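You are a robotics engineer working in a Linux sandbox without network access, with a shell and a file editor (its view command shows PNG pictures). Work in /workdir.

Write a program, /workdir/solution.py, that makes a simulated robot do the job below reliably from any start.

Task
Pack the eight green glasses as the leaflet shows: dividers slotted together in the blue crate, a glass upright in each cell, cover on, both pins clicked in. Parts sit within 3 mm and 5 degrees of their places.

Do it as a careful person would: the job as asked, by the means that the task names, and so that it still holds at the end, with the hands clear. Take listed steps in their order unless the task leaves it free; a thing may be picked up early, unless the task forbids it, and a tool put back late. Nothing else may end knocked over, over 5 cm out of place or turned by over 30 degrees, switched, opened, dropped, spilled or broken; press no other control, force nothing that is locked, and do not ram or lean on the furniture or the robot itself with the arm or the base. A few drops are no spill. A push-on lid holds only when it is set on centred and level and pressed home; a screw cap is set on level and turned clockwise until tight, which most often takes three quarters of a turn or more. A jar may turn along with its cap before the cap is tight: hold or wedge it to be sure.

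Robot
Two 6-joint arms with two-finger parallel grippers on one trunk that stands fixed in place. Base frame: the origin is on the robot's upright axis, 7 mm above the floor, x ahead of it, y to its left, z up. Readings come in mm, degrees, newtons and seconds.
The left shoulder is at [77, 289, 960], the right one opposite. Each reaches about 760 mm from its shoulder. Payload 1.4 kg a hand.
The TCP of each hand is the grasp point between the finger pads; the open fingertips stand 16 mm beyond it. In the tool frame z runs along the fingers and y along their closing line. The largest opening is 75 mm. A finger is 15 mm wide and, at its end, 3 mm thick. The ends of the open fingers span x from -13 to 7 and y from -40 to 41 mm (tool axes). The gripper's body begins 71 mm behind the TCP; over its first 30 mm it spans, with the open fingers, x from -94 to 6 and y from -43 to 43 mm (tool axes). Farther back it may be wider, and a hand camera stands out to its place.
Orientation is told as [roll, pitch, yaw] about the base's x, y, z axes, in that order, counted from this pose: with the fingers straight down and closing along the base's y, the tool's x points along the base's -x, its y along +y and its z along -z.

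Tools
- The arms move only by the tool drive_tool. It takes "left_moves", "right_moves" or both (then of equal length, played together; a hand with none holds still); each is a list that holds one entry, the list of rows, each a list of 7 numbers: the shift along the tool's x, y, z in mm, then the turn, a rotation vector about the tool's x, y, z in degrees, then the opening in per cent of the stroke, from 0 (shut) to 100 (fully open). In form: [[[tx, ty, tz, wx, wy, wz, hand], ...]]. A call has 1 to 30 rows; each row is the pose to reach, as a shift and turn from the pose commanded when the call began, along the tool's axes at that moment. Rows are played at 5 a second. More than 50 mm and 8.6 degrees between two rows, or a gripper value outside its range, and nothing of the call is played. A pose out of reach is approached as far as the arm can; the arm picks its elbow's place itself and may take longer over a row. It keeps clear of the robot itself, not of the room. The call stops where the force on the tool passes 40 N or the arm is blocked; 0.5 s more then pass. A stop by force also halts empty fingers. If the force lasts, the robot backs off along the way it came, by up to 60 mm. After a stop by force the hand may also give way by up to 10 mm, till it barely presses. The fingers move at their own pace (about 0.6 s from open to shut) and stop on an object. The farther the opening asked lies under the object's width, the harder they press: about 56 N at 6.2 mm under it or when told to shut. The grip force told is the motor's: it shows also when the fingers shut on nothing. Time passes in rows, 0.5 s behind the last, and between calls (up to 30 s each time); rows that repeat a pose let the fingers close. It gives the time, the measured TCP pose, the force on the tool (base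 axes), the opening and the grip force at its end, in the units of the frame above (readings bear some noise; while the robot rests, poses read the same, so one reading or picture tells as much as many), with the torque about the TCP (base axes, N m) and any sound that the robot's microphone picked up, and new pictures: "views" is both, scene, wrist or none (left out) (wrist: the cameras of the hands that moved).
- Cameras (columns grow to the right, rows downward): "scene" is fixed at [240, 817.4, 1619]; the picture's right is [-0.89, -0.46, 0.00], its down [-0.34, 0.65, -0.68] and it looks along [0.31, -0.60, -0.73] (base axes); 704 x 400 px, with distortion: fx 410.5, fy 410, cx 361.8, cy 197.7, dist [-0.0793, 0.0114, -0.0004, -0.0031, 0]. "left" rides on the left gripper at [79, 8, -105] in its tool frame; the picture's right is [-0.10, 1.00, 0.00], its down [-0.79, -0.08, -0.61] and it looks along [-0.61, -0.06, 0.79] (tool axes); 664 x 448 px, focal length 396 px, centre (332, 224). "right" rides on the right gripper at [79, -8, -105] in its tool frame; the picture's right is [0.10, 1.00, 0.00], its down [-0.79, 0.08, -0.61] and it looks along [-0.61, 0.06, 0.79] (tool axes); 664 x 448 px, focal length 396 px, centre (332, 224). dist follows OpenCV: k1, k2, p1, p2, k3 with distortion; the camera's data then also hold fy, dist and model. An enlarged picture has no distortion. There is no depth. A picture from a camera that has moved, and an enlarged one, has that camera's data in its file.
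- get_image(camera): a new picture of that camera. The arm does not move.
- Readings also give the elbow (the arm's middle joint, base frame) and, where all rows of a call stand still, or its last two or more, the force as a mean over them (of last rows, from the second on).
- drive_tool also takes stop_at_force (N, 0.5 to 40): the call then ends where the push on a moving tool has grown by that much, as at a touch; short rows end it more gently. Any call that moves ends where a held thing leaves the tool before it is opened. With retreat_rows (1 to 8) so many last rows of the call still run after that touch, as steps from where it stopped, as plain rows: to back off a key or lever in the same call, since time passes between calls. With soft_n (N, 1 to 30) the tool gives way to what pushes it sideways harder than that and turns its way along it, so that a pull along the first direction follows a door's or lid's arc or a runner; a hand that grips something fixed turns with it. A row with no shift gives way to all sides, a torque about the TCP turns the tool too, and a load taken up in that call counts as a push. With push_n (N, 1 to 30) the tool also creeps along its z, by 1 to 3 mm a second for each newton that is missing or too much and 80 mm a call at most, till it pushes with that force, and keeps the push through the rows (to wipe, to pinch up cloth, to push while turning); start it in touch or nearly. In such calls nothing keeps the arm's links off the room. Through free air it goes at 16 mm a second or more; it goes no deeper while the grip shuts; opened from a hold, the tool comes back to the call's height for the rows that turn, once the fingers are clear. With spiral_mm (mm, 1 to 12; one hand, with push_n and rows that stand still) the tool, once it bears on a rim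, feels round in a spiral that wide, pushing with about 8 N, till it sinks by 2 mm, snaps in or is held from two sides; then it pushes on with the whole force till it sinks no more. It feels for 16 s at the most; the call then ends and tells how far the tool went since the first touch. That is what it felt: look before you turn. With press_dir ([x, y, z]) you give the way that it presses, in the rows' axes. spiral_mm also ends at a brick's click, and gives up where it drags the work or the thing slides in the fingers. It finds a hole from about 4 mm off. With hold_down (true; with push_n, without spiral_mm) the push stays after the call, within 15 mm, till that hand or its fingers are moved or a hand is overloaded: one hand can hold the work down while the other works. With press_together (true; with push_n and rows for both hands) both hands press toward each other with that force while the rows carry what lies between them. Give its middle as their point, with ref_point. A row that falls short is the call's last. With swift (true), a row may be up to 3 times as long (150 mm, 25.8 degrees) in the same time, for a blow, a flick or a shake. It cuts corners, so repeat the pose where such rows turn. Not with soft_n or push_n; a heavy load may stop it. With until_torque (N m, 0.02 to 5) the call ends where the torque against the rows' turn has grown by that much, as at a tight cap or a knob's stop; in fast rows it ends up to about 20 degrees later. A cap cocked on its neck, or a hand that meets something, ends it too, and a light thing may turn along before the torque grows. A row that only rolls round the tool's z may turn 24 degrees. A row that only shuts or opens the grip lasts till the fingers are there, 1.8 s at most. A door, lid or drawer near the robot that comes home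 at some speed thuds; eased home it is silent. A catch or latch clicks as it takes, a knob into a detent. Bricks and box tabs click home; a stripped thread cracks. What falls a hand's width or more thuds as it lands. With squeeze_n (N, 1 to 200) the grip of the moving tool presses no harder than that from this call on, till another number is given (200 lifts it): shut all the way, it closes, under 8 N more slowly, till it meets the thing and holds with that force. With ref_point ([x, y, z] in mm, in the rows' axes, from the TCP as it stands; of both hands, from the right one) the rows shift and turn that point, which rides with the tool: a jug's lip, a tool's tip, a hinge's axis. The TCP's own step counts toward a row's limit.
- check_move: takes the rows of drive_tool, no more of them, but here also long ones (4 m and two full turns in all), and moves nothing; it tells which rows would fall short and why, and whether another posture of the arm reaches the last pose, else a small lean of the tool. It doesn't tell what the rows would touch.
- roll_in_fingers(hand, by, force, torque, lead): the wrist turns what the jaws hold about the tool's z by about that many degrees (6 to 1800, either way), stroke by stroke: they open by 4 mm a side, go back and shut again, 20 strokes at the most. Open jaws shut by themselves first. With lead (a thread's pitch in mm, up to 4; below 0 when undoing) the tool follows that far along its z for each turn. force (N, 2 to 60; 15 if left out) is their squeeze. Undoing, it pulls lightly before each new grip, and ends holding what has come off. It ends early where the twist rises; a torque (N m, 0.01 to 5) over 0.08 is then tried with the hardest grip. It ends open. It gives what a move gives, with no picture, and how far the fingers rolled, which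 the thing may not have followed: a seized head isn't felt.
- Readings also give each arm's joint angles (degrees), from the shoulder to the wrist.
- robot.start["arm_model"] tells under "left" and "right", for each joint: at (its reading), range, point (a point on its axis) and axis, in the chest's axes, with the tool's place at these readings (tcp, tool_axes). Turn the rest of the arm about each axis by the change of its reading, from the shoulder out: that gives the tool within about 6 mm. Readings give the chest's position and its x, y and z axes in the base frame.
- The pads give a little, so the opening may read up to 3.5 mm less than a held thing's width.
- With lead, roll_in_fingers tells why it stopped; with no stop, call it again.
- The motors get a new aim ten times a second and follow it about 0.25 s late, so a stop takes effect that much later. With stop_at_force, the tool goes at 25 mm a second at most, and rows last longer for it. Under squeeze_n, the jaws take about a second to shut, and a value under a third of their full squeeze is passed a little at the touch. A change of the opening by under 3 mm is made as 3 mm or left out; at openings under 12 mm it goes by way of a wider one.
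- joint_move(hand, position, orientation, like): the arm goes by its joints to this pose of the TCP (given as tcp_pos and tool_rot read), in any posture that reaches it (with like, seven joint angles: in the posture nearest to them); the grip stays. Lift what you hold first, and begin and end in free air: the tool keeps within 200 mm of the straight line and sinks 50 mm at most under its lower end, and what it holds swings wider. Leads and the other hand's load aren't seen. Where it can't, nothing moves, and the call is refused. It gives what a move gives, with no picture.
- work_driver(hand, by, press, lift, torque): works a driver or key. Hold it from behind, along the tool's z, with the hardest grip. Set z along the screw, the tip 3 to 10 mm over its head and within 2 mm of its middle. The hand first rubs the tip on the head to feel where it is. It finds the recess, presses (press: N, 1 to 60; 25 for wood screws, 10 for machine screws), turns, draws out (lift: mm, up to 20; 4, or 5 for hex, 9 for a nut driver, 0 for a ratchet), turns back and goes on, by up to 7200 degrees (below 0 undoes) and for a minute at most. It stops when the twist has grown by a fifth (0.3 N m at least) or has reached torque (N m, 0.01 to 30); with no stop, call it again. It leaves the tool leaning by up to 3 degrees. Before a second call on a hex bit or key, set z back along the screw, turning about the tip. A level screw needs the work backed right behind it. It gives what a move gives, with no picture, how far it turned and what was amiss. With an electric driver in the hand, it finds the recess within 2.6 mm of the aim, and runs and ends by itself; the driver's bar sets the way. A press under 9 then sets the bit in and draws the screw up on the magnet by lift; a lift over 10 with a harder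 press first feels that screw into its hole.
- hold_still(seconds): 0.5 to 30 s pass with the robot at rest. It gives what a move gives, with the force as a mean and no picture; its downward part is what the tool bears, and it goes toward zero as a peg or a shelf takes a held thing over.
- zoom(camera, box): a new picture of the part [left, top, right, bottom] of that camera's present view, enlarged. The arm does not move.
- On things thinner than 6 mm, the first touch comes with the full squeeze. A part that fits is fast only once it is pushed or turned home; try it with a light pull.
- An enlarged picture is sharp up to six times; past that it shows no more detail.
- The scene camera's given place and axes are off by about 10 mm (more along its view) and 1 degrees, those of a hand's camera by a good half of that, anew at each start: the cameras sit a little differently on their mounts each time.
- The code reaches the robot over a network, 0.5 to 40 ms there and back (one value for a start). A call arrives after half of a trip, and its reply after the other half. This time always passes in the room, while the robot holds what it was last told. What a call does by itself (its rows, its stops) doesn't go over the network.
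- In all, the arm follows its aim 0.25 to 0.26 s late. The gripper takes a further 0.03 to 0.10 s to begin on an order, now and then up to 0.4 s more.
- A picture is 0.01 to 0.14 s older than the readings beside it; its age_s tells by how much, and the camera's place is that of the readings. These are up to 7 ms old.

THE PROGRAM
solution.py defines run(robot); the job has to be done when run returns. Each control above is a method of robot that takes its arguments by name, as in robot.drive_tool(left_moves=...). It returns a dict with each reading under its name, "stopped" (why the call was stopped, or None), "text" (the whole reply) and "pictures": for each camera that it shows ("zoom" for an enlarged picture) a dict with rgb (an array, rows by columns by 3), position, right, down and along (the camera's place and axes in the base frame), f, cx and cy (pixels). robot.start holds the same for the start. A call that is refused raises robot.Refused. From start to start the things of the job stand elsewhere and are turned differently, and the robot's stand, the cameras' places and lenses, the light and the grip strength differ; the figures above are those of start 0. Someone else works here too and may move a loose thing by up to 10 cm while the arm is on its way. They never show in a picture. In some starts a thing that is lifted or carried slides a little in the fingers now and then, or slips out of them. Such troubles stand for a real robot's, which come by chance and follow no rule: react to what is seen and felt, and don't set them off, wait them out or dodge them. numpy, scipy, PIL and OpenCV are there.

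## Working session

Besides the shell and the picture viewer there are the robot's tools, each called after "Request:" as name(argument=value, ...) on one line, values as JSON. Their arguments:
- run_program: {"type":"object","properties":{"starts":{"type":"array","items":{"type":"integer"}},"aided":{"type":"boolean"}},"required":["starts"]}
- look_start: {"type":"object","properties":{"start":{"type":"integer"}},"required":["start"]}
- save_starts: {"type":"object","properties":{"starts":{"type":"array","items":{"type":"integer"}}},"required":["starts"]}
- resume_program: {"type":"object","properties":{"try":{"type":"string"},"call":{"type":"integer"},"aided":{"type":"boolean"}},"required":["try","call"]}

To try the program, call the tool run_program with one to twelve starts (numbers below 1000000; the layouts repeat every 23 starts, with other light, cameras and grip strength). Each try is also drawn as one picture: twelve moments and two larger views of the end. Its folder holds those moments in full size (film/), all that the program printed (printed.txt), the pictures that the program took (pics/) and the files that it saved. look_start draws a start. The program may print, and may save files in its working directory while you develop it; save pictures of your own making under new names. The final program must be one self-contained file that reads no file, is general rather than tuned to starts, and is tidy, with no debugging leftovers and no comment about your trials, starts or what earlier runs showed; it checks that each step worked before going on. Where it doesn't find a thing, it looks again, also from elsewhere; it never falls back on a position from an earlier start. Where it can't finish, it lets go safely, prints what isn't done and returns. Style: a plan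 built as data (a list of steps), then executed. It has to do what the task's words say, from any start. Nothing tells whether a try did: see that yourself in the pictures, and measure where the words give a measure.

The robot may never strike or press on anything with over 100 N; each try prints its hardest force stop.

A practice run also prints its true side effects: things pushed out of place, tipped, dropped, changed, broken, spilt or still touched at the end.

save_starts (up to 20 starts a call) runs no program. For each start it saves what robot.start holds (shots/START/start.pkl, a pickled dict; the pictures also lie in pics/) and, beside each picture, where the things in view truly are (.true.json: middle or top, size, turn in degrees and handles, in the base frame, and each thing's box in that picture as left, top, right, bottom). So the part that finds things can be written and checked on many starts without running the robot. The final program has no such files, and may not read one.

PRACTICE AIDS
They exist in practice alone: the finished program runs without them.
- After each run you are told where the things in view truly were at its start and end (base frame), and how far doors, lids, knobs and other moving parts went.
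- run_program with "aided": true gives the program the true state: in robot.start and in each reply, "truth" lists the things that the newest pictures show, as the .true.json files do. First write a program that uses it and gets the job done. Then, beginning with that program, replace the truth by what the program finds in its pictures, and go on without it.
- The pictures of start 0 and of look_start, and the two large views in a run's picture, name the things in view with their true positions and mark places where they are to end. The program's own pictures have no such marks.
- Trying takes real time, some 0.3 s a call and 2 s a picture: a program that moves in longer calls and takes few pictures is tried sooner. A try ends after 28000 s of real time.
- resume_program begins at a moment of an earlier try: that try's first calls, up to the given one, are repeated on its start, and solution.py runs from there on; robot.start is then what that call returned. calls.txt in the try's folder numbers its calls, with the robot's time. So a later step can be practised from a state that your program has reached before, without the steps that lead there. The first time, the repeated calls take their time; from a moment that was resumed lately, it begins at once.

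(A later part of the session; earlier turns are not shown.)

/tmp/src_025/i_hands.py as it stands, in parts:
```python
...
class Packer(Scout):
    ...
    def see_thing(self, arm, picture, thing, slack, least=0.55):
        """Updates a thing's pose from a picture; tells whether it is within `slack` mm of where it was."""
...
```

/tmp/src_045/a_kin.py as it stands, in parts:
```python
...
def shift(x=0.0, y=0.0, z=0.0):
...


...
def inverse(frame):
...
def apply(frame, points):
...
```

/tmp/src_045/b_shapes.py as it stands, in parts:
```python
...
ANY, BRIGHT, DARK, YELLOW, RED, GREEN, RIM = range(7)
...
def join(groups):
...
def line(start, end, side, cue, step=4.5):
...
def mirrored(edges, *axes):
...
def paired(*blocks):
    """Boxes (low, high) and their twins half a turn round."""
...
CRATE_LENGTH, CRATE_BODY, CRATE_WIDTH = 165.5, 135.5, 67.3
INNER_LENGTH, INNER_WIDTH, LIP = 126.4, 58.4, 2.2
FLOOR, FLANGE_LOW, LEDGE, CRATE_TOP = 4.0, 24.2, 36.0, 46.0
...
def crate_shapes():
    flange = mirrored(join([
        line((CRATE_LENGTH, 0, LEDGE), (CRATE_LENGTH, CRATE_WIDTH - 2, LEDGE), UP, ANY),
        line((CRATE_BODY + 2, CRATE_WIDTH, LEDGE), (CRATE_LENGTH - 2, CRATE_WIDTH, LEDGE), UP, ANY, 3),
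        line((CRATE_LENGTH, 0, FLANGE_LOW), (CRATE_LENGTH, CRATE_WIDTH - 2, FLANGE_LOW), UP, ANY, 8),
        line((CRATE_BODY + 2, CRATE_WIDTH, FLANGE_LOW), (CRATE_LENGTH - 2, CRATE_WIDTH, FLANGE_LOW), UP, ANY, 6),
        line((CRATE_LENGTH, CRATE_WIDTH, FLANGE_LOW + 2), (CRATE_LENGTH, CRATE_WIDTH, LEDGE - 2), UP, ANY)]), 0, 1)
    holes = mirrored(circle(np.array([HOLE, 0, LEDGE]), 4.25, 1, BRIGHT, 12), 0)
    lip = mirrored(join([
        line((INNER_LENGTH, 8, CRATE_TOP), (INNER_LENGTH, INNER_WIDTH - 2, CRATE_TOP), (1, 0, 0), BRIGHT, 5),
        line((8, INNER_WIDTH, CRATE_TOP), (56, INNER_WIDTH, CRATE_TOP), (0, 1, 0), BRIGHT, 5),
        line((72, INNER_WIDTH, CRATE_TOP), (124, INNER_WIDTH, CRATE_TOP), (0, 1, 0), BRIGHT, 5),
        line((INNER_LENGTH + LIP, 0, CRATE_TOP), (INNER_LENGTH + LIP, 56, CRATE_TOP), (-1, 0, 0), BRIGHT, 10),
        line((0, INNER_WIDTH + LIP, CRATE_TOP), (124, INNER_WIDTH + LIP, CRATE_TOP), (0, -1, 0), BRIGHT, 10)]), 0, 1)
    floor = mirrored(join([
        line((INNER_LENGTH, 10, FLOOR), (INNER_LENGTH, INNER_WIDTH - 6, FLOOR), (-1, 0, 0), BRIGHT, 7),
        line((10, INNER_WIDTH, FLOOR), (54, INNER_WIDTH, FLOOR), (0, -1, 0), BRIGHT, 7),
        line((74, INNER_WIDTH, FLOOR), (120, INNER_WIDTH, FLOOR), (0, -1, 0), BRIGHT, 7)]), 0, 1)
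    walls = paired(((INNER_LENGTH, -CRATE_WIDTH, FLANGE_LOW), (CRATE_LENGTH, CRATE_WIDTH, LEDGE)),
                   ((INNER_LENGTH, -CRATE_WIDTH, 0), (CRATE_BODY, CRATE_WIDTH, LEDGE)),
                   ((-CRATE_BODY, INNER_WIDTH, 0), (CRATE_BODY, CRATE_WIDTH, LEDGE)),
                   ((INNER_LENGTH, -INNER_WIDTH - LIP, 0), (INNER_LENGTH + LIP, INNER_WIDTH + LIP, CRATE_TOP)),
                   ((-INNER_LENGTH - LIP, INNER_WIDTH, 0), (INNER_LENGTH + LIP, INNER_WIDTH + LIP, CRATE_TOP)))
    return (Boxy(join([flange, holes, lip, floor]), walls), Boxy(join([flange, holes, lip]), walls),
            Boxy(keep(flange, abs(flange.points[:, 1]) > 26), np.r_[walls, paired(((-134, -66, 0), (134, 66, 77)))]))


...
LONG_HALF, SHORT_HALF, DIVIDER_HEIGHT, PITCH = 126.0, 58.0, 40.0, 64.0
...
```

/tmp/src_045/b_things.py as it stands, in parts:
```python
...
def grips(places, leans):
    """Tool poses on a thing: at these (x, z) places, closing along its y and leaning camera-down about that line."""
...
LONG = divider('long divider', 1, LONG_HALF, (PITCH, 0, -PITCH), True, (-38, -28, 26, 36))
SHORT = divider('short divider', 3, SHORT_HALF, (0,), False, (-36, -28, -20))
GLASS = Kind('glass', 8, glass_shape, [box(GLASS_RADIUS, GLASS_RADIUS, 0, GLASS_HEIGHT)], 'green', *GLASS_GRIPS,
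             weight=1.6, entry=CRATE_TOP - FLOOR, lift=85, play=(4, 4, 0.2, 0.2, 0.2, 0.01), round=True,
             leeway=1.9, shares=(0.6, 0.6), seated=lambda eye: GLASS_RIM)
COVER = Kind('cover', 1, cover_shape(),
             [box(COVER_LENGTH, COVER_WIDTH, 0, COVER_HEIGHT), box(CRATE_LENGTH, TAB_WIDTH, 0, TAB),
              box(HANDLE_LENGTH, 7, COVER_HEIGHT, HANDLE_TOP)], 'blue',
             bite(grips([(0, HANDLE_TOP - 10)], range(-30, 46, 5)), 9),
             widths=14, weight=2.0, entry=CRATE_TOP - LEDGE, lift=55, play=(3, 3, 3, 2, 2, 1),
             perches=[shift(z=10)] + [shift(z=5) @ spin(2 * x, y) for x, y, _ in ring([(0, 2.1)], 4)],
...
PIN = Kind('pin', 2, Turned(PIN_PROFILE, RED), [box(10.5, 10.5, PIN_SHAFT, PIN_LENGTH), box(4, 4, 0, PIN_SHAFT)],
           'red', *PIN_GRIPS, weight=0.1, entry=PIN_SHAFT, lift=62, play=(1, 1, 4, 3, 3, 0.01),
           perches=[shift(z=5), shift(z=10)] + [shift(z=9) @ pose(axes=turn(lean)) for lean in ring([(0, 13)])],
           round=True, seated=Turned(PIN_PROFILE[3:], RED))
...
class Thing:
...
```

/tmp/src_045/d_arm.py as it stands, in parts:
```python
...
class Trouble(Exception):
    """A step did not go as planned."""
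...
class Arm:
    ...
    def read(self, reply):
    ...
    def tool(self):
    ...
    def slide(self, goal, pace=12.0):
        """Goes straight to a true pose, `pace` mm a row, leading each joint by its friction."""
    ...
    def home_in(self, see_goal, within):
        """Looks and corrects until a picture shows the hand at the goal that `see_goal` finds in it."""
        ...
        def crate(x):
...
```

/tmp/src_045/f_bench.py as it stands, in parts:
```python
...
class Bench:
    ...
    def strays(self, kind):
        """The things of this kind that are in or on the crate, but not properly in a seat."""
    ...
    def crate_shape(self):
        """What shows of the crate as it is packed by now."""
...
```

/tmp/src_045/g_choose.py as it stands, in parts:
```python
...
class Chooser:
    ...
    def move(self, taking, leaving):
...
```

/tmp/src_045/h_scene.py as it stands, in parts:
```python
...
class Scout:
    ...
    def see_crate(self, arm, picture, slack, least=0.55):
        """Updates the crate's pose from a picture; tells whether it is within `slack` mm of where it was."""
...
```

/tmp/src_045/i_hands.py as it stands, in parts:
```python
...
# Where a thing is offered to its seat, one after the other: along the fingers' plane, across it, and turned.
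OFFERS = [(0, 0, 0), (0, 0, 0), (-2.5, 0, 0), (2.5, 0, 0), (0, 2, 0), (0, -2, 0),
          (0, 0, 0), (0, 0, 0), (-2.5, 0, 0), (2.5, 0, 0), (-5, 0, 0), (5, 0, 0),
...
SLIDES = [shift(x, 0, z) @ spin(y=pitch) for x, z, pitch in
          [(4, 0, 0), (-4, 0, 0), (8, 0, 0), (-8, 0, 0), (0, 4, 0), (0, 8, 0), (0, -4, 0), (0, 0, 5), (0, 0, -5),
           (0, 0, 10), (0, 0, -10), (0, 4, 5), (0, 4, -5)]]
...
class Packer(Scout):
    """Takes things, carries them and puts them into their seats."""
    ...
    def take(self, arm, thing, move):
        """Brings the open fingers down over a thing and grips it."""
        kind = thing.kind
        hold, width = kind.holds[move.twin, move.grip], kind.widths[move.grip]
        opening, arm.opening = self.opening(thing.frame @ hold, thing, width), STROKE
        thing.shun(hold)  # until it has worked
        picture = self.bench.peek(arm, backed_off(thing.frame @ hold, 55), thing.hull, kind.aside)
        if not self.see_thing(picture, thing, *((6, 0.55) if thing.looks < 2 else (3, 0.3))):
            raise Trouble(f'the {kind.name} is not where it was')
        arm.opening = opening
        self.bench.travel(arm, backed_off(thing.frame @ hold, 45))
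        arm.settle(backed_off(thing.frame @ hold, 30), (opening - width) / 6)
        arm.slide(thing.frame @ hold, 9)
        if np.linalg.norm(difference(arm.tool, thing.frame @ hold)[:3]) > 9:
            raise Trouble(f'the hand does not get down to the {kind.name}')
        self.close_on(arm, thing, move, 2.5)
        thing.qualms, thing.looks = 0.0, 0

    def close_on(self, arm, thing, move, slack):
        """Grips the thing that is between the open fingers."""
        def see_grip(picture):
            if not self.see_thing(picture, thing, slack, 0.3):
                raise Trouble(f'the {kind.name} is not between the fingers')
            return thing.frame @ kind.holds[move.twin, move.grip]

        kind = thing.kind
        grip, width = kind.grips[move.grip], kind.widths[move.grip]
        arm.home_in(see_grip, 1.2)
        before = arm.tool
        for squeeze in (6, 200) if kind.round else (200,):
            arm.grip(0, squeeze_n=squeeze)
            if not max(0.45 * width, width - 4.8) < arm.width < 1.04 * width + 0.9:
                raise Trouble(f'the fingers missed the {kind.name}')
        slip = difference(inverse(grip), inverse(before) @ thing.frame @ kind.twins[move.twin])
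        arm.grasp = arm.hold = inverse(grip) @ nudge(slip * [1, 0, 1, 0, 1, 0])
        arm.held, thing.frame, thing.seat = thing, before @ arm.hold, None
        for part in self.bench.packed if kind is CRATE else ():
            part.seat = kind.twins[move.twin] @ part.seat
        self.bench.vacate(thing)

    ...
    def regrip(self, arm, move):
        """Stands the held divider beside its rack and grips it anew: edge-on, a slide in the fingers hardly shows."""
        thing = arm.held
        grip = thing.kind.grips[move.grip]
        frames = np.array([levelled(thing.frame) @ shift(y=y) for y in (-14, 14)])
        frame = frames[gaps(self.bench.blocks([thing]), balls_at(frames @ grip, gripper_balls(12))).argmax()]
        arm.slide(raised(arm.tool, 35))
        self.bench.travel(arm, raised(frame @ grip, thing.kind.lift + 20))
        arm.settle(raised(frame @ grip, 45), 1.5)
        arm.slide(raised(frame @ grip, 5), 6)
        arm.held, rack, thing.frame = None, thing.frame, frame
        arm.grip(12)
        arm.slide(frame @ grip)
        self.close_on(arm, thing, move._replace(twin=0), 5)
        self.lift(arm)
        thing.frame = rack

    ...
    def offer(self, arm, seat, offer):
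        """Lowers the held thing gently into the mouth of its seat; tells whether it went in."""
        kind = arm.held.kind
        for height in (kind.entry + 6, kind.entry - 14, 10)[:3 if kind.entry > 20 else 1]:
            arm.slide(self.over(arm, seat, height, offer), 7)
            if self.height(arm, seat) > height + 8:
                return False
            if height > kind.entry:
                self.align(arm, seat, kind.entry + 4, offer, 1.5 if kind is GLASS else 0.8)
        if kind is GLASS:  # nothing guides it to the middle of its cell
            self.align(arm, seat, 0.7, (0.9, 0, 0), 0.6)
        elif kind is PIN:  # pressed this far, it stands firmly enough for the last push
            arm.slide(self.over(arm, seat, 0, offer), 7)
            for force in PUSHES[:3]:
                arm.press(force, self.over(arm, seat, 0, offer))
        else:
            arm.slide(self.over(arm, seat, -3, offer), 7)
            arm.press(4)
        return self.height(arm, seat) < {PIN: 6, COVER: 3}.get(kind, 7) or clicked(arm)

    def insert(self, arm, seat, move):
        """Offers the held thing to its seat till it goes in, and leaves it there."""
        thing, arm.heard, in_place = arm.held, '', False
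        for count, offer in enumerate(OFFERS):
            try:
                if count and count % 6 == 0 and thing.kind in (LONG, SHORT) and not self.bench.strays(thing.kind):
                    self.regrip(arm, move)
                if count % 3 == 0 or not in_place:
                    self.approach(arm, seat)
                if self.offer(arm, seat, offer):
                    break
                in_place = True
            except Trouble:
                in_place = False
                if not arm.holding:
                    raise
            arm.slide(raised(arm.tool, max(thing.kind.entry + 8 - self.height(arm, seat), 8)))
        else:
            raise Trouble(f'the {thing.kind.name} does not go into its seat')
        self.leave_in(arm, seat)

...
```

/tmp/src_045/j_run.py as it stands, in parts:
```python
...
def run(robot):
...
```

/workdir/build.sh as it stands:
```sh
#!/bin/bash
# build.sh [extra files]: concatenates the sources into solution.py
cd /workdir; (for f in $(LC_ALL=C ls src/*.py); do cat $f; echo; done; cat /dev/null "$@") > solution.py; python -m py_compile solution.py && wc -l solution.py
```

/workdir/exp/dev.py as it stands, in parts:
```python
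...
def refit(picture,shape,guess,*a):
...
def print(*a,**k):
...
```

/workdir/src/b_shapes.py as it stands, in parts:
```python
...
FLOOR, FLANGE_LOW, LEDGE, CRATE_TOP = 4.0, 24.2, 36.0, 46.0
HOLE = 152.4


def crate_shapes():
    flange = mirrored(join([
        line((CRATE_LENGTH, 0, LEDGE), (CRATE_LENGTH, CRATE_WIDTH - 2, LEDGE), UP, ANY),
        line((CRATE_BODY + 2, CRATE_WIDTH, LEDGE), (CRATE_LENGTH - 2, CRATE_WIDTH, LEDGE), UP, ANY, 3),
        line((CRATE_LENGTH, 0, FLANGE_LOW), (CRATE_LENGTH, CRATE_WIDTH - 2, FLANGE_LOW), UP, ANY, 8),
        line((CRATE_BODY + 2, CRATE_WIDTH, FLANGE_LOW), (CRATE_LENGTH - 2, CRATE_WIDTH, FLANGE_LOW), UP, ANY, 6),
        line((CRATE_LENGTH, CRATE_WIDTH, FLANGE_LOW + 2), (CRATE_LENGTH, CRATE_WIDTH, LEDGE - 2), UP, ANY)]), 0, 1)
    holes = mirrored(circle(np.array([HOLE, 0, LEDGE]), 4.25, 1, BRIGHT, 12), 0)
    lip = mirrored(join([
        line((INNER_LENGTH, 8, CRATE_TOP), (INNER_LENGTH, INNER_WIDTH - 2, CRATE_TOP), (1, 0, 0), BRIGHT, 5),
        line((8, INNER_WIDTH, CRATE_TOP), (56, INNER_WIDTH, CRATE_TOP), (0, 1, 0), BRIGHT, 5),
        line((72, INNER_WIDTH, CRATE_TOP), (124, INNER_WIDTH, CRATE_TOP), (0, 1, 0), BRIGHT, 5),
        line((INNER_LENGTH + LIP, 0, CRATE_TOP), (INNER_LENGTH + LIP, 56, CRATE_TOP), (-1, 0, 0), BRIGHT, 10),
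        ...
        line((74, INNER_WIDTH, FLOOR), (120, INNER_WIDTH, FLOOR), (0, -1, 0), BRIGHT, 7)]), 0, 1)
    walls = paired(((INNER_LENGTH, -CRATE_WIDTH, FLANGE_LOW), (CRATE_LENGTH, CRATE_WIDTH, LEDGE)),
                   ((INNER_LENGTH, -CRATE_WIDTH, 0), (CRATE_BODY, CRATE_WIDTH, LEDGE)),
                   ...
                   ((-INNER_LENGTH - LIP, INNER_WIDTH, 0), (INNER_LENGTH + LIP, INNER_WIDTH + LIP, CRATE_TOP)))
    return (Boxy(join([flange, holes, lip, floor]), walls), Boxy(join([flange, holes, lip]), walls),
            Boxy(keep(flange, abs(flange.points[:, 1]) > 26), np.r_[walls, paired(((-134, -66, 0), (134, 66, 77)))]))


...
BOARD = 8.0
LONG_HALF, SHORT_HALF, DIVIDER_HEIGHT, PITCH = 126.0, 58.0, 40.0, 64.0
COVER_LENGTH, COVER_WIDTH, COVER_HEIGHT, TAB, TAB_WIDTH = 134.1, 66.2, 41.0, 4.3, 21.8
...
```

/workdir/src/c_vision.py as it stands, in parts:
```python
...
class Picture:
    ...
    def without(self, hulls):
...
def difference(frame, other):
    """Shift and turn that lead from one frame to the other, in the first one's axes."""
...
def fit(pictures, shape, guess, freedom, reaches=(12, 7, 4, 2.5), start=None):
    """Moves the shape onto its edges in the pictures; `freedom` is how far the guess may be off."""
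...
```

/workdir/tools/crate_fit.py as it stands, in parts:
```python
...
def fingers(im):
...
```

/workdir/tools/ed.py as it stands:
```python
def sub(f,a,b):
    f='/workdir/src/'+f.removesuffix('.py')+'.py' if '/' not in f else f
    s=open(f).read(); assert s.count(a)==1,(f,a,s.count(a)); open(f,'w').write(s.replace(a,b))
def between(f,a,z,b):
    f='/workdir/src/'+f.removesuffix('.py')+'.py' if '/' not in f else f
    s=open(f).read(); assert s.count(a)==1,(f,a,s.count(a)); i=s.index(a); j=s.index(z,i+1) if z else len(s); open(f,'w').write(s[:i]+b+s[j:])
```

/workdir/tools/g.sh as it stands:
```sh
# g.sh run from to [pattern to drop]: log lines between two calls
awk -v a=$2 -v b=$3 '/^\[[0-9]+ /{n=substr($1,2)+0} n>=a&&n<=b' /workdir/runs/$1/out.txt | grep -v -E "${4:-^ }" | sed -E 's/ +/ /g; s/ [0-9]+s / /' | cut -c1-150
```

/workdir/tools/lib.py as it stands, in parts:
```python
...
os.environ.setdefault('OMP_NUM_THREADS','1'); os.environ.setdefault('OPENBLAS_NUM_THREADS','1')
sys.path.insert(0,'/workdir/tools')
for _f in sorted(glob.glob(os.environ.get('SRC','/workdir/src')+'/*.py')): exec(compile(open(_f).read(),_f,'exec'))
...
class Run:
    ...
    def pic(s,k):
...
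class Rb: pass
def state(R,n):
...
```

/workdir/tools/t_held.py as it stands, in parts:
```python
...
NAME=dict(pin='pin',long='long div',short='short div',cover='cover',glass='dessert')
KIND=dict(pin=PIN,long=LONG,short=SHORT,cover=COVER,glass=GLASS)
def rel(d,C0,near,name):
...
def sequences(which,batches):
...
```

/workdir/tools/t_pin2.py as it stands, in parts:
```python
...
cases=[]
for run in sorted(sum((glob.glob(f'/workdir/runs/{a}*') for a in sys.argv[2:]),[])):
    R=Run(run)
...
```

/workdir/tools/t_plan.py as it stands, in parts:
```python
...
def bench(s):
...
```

```bash
cd /workdir && cat > /tmp/e.py <<'E'
import sys; sys.path.insert(0,'/workdir/tools')
from ed import *
sub('b_shapes',"HOLE = 152.4\n","HOLE, PITCH = 152.4, 64.0\n")
sub('b_shapes',"LONG_HALF, SHORT_HALF, DIVIDER_HEIGHT, PITCH = 126.0, 58.0, 40.0, 64.0","LONG_HALF, SHORT_HALF, DIVIDER_HEIGHT = 126.0, 58.0, 40.0")
sub('b_shapes',"    walls = paired(((INNER_LENGTH, -CRATE_WIDTH, FLANGE_LOW)","""    ribs = mirrored(join([line((x + side, 55, 44), (x + side, 58, 44), (-side, 0, 0), BRIGHT, 1.5)
                          for slot in (-PITCH, 0, PITCH) for x in (slot - 4.2, slot + 4.2) for side in (-0.8, 0.8)]), 1)
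    walls = paired(((INNER_LENGTH, -CRATE_WIDTH, FLANGE_LOW)""")
sub('b_shapes',"join([flange, holes, lip, floor])","join([flange, holes, lip, floor, ribs])")
E
python3 /tmp/e.py
cat > tools/t_crate.py <<'E'
"""replays see_crate while a divider is held"""
from t_held import *
A=[];S=[]
for which in ('long',):
  for R,ks,offers,grip in sequences(which,sys.argv[1:]):
    J=state(R,R.P[ks[0]]['n']); K=KIND[which]; E=[]; first=True
    for k,who,e,f,g in R.D['fits']:
        if who!='see_crate' or k not in ks: continue
        p=R.pic(k); a=Rb(); a.held=Thing(K,np.eye(4)); a.tool=p.d['tool']; a.hold=R.P[k+1]['hold']
        if first: J.bench.crate.frame=g
        high=(inverse(f)@a.tool@a.hold)[2,3]>64; first=False
        ok=J.see_crate(a,p,*((7,.55) if high else (2,.4))); C=J.bench.crate.frame
        S.append(fit([p.without([apply(a.tool@a.hold,K.opaque)])],J.bench.crate_shape(),C,[.1]*6,(2.5,)).share)
        if k in dict(offers):
            L=inverse(C)@a.tool@a.hold; mid=apply(L,K.middle); E.append(L[:3,:3].T@(rel(p.d,C,mid,NAME[which])[:3]-mid))
    A.append(E[0])
    if len(E)>1: print(R.run[-11:],ks[0],np.array(E)[:,0])
A=np.array(A); print(len(A),np.median(A,0),np.median(abs(A-np.median(A,0)),0),np.percentile(S,[0,5,50]))
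E
(SRC=/tmp/src_045 python3 tools/t_crate.py 026 027 044 > /tmp/a.txt & python3 tools/t_crate.py 026 027 044; wait; cat /tmp/a.txt)
```

```text
026_start17 45 [1.27 1.23]
027_start29 46 [-0.04  0.01]
044_start26 38 [ 2.62 -0.   -0.29 -2.32 -0.63 -1.91]
044_start26 56 [ 0.32  0.71  0.   -0.07  0.1  -0.4 ]
044_start26 78 [-15.69 -16.92 -16.81 -17.41 -16.8  -17.85]
044_start26 99 [ -3.58  -7.05  -7.24 -11.32 -13.52 -13.51]
044_start26 120 [-0.6  -0.45 -0.37 -0.46 -0.08 -1.2 ]
29 [ 0.32 -0.09  0.12] [0.5  0.34 0.48] [0.81 0.85 0.9 ]
026_start17 45 [1.93 1.08]
027_start29 46 [-1.04 -0.62]
044_start26 38 [ 2.53 -0.28 -0.34 -2.42 -7.   -8.64]
044_start26 56 [-10.    -9.6  -10.95 -11.13 -11.05  -6.65]
044_start26 78 [-15.76 -16.98 -16.93 -17.49 -16.77 -17.97]
044_start26 99 [ -3.72  -7.21  -7.46 -11.11 -13.69 -13.58]
044_start26 120 [-0.82 -0.67 -0.51 -0.54 -0.21 -1.32]
29 [ 0.15 -0.17  0.1 ] [0.67 0.34 0.45] [0.77 0.8  0.87]
```

```bash
cd /workdir && sed -i 's/Boxy(join(\[flange, holes, lip\]), walls)/Boxy(join([flange, holes, lip, ribs]), walls)/' src/b_shapes.py && python3 - <<'E'
s=open('/workdir/tools/t_crate.py').read()
s=s.replace("for which in ('long',):","for which in sys.argv[1:2]:").replace("sys.argv[1:])","sys.argv[2:])").replace("if len(E)>1: print(R.run[-11:],ks[0],np.array(E)[:,0])","if len(E)>2: print(R.run[-11:],ks[0],np.array(E)[:,int(which=='short')])").replace(">64",">K.lift-2")
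open('/workdir/tools/t_crate.py','w').write(s)
E
for k in short glass; do (SRC=/tmp/src_045 python3 tools/t_crate.py $k 027 044 > /tmp/a.txt & python3 tools/t_crate.py $k 027 044; wait; cat /tmp/a.txt); done
```

```text
027_start39 77 [-0.91 -0.84 -1.44 -0.37 -1.14 -1.31]
044_start29 64 [ 0.2  -0.08 -0.62 -0.54 -0.24 -0.21]
044_start61 90 [-0.33  0.35  0.44  0.21 -4.53]
48 [ 0.04 -0.24 -0.24] [0.46 0.43 0.54] [0.17 0.94 0.98]
027_start39 77 [-0.85 -0.82 -1.57 -0.41 -1.18 -1.33]
044_start29 64 [ 0.26 -0.05 -0.58 -0.49 -0.12 -0.11]
044_start61 90 [-0.4   0.36  0.48  0.22 -4.62]
48 [ 0.09 -0.23 -0.22] [0.45 0.47 0.57] [0.15 0.95 0.98]
044_start29 200 [-0.32 -0.28 -0.48 -0.06]
134 [-0.6   0.05 -0.16] [0.45 0.36 0.38] [0.1  0.71 0.92]
044_start29 200 [-0.67 -0.32 -0.5  -0.05]
134 [-0.6   0.05 -0.17] [0.46 0.39 0.38] [0.08 0.72 0.92]
```

```bash
cd /workdir && bash tools/g.sh 044_start26 236 275 zzz | cut -c1-150; python3 tools/v.py -c 2 26:74,75,77,78:150,30,510,273
```

```text
[236 p73] REGRIP
[243 p74] fit see_thing 0.67 58 [-2.9 4.6 -0.4 -0.3 -0. -0.1]
[246 p75] fit see_thing 0.68 54 [ 0.1 4.7 -1.2 -0.5 0. 0.1]
[248 p76] fit see_thing 0.72 43 [ 9.3 4. 7.5 -0.7 0. -0.1]
[250 p77] fit see_thing 0.72 46 [ 6.7 5.2 3.4 -0.6 0. 0. ]
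[254 p78] fit see_held 0.58 29 [ 1.2 0.8 1. 0.3 -1.1 0.1]
[254 p78] see_held -> width 2.0 true-est [ -1.3 14.3 -15.4] yaw 0.4 tilt 3/3.9
[256 p79] fit see_held 0.60 30 [ 0.7 0.7 0.8 0.2 -0.8 0.2]
[256 p79] see_held -> width 2.0 true-est [ 20.5 1.2 -13.8] yaw 0.5 tilt 1/0.1
[256 p79] fit see_crate 0.85 127 [-4.9 -0.4 0.2 -0.1 -0.1 0.1]
[260 p80] fit see_held 0.59 30 [ 1. 0.8 0.9 0.3 -1. 0.1]
[260 p80] see_held -> width 2.0 true-est [ 16.4 0.6 -13.2] yaw -0.1 tilt 1/0.2
[260 p80] fit see_crate 0.86 124 [-0.9 0.5 -0.1 0. 0. -0.1]
[268 p81] fit see_held 0.57 29 [ 0.9 0.8 0.9 0.3 -0.9 0.1]
[268 p81] see_held -> width 2.0 true-est [ 16. 1.1 -11.2] yaw -0.1 tilt 4/1.7
[268 p81] fit see_crate 0.88 122 [-0.1 -0.3 -0.6 0.1 0.1 0.1]
```

View /workdir/view/a.png

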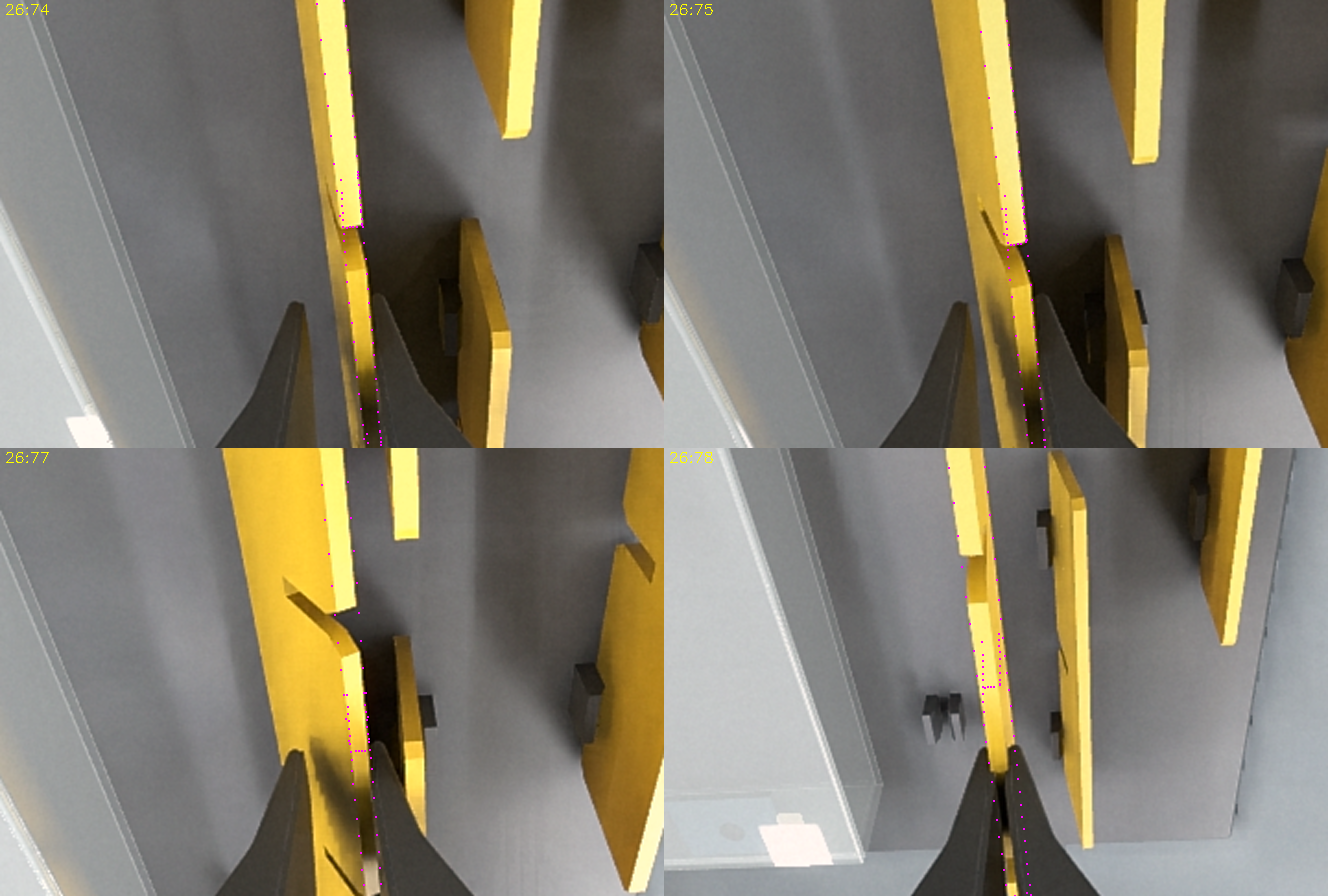

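```bash
cd /workdir && cat > /tmp/e.py <<'E'
import sys; sys.path.insert(0,'/workdir/tools')
from ed import *
between('i_hands',"OFFERS = [","PUSHES","""OFFERS = [(0, 0, 0)] * 2 + [sign * np.array(offset) for offset in
                            [(2.5, 0, 0), (0, 2, 0), (2, 2, 0), (2, -2, 0), (5, 0, 0), (0, 0, 0.8), (0, 4.5, 0), (8, 0, 0)]
                            for sign in (0, -1, 1)]
""")
sub('i_hands','''        """Brings the open fingers down over a thing and grips it."""
        kind = thing.kind
''','''        """Brings the open fingers down over a thing and grips it."""
        def see_grip(look):
            if not self.see_thing(look, thing, 2.5, 0.3):
                raise Trouble(f'the {kind.name} is not between the fingers')
            return thing.frame @ hold

        kind = thing.kind
''')
sub('i_hands',"        self.close_on(arm, thing, move, 2.5)\n","        arm.home_in(see_grip, 1.2)\n        self.close_on(arm, thing, move)\n")
between('i_hands',"    def close_on(","        for squeeze in",'''    def close_on(self, arm, thing, move):
        """Grips the thing that is between the open fingers."""
        kind, before = thing.kind, arm.tool
        grip, width = kind.grips[move.grip], kind.widths[move.grip]
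''')
sub('i_hands','''hardly shows."""
        thing = arm.held
''','''hardly shows."""
        def see_grip(look):  # it may lean on a finger, so the hand follows it only along its length
            seen = refit(look, thing.kind.shape, thing.frame, 5, (4, 1, 0.3, 5, 0.1, 1), SLIDES[:4])
            thing.frame = thing.frame @ shift(difference(thing.frame, seen.frame)[0])
            return thing.frame @ grip

        thing = arm.held
''')
sub('i_hands','''        arm.grip(12)
        arm.slide(frame @ grip)
        self.close_on(arm, thing, move._replace(twin=0), 5)
''','''        arm.grip(9)
        arm.slide(frame @ grip)
        arm.home_in(see_grip, 2.5)
        self.close_on(arm, thing, move._replace(twin=0))
''')
sub('i_hands',"{PIN: 6, COVER: 3}.get(kind, 7)","{GLASS: 7, COVER: 3, PIN: 6}.get(kind, 14)")
sub('i_hands','''                if count and count % 6 == 0 and thing.kind in (LONG, SHORT) and not self.bench.strays(thing.kind):
                    self.regrip(arm, move)
                if count % 3 == 0 or not in_place:
''','''                if count > 1 and not any(offer) and thing.kind in (LONG, SHORT) and not self.bench.strays(thing.kind):
                    self.regrip(arm, move)
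                if not (any(offer) and in_place):
''')
E
python3 /tmp/e.py; ./build.sh exp/dev.py; sed -n '/def regrip/,/def let_go/p' src/i_hands.py
```

```text
2437 solution.py
    def regrip(self, arm, move):
        """Stands the held divider beside its rack and grips it anew: edge-on, a slide in the fingers hardly shows."""
        def see_grip(look):  # it may lean on a finger, so the hand follows it only along its length
            seen = refit(look, thing.kind.shape, thing.frame, 5, (4, 1, 0.3, 5, 0.1, 1), SLIDES[:4])
            thing.frame = thing.frame @ shift(difference(thing.frame, seen.frame)[0])
            return thing.frame @ grip

        thing = arm.held
        grip = thing.kind.grips[move.grip]
        frames = np.array([levelled(thing.frame) @ shift(y=y) for y in (-14, 14)])
        frame = frames[gaps(self.bench.blocks([thing]), balls_at(frames @ grip, gripper_balls(12))).argmax()]
        arm.slide(raised(arm.tool, 35))
        self.bench.travel(arm, raised(frame @ grip, thing.kind.lift + 20))
        arm.settle(raised(frame @ grip, 45), 1.5)
        arm.slide(raised(frame @ grip, 5), 6)
        arm.held, rack, thing.frame = None, thing.frame, frame
        arm.grip(9)
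        arm.slide(frame @ grip)
        arm.home_in(see_grip, 2.5)
        self.close_on(arm, thing, move._replace(twin=0))
        self.lift(arm)
        thing.frame = rack

    def let_go(self, arm):
```

```bash
cd /workdir && cat > exp/e_regrip.py <<'E'
_ins=Packer.insert
def _insert(self,arm,seat,move):
    if arm.held.kind in (LONG,SHORT) and not self.bench.strays(arm.held.kind): self.regrip(arm,move)
    return _ins(self,arm,seat,move)
Packer.insert=_insert
E
./build.sh exp/dev.py exp/e_regrip.py
```

```text
2442 solution.py
```

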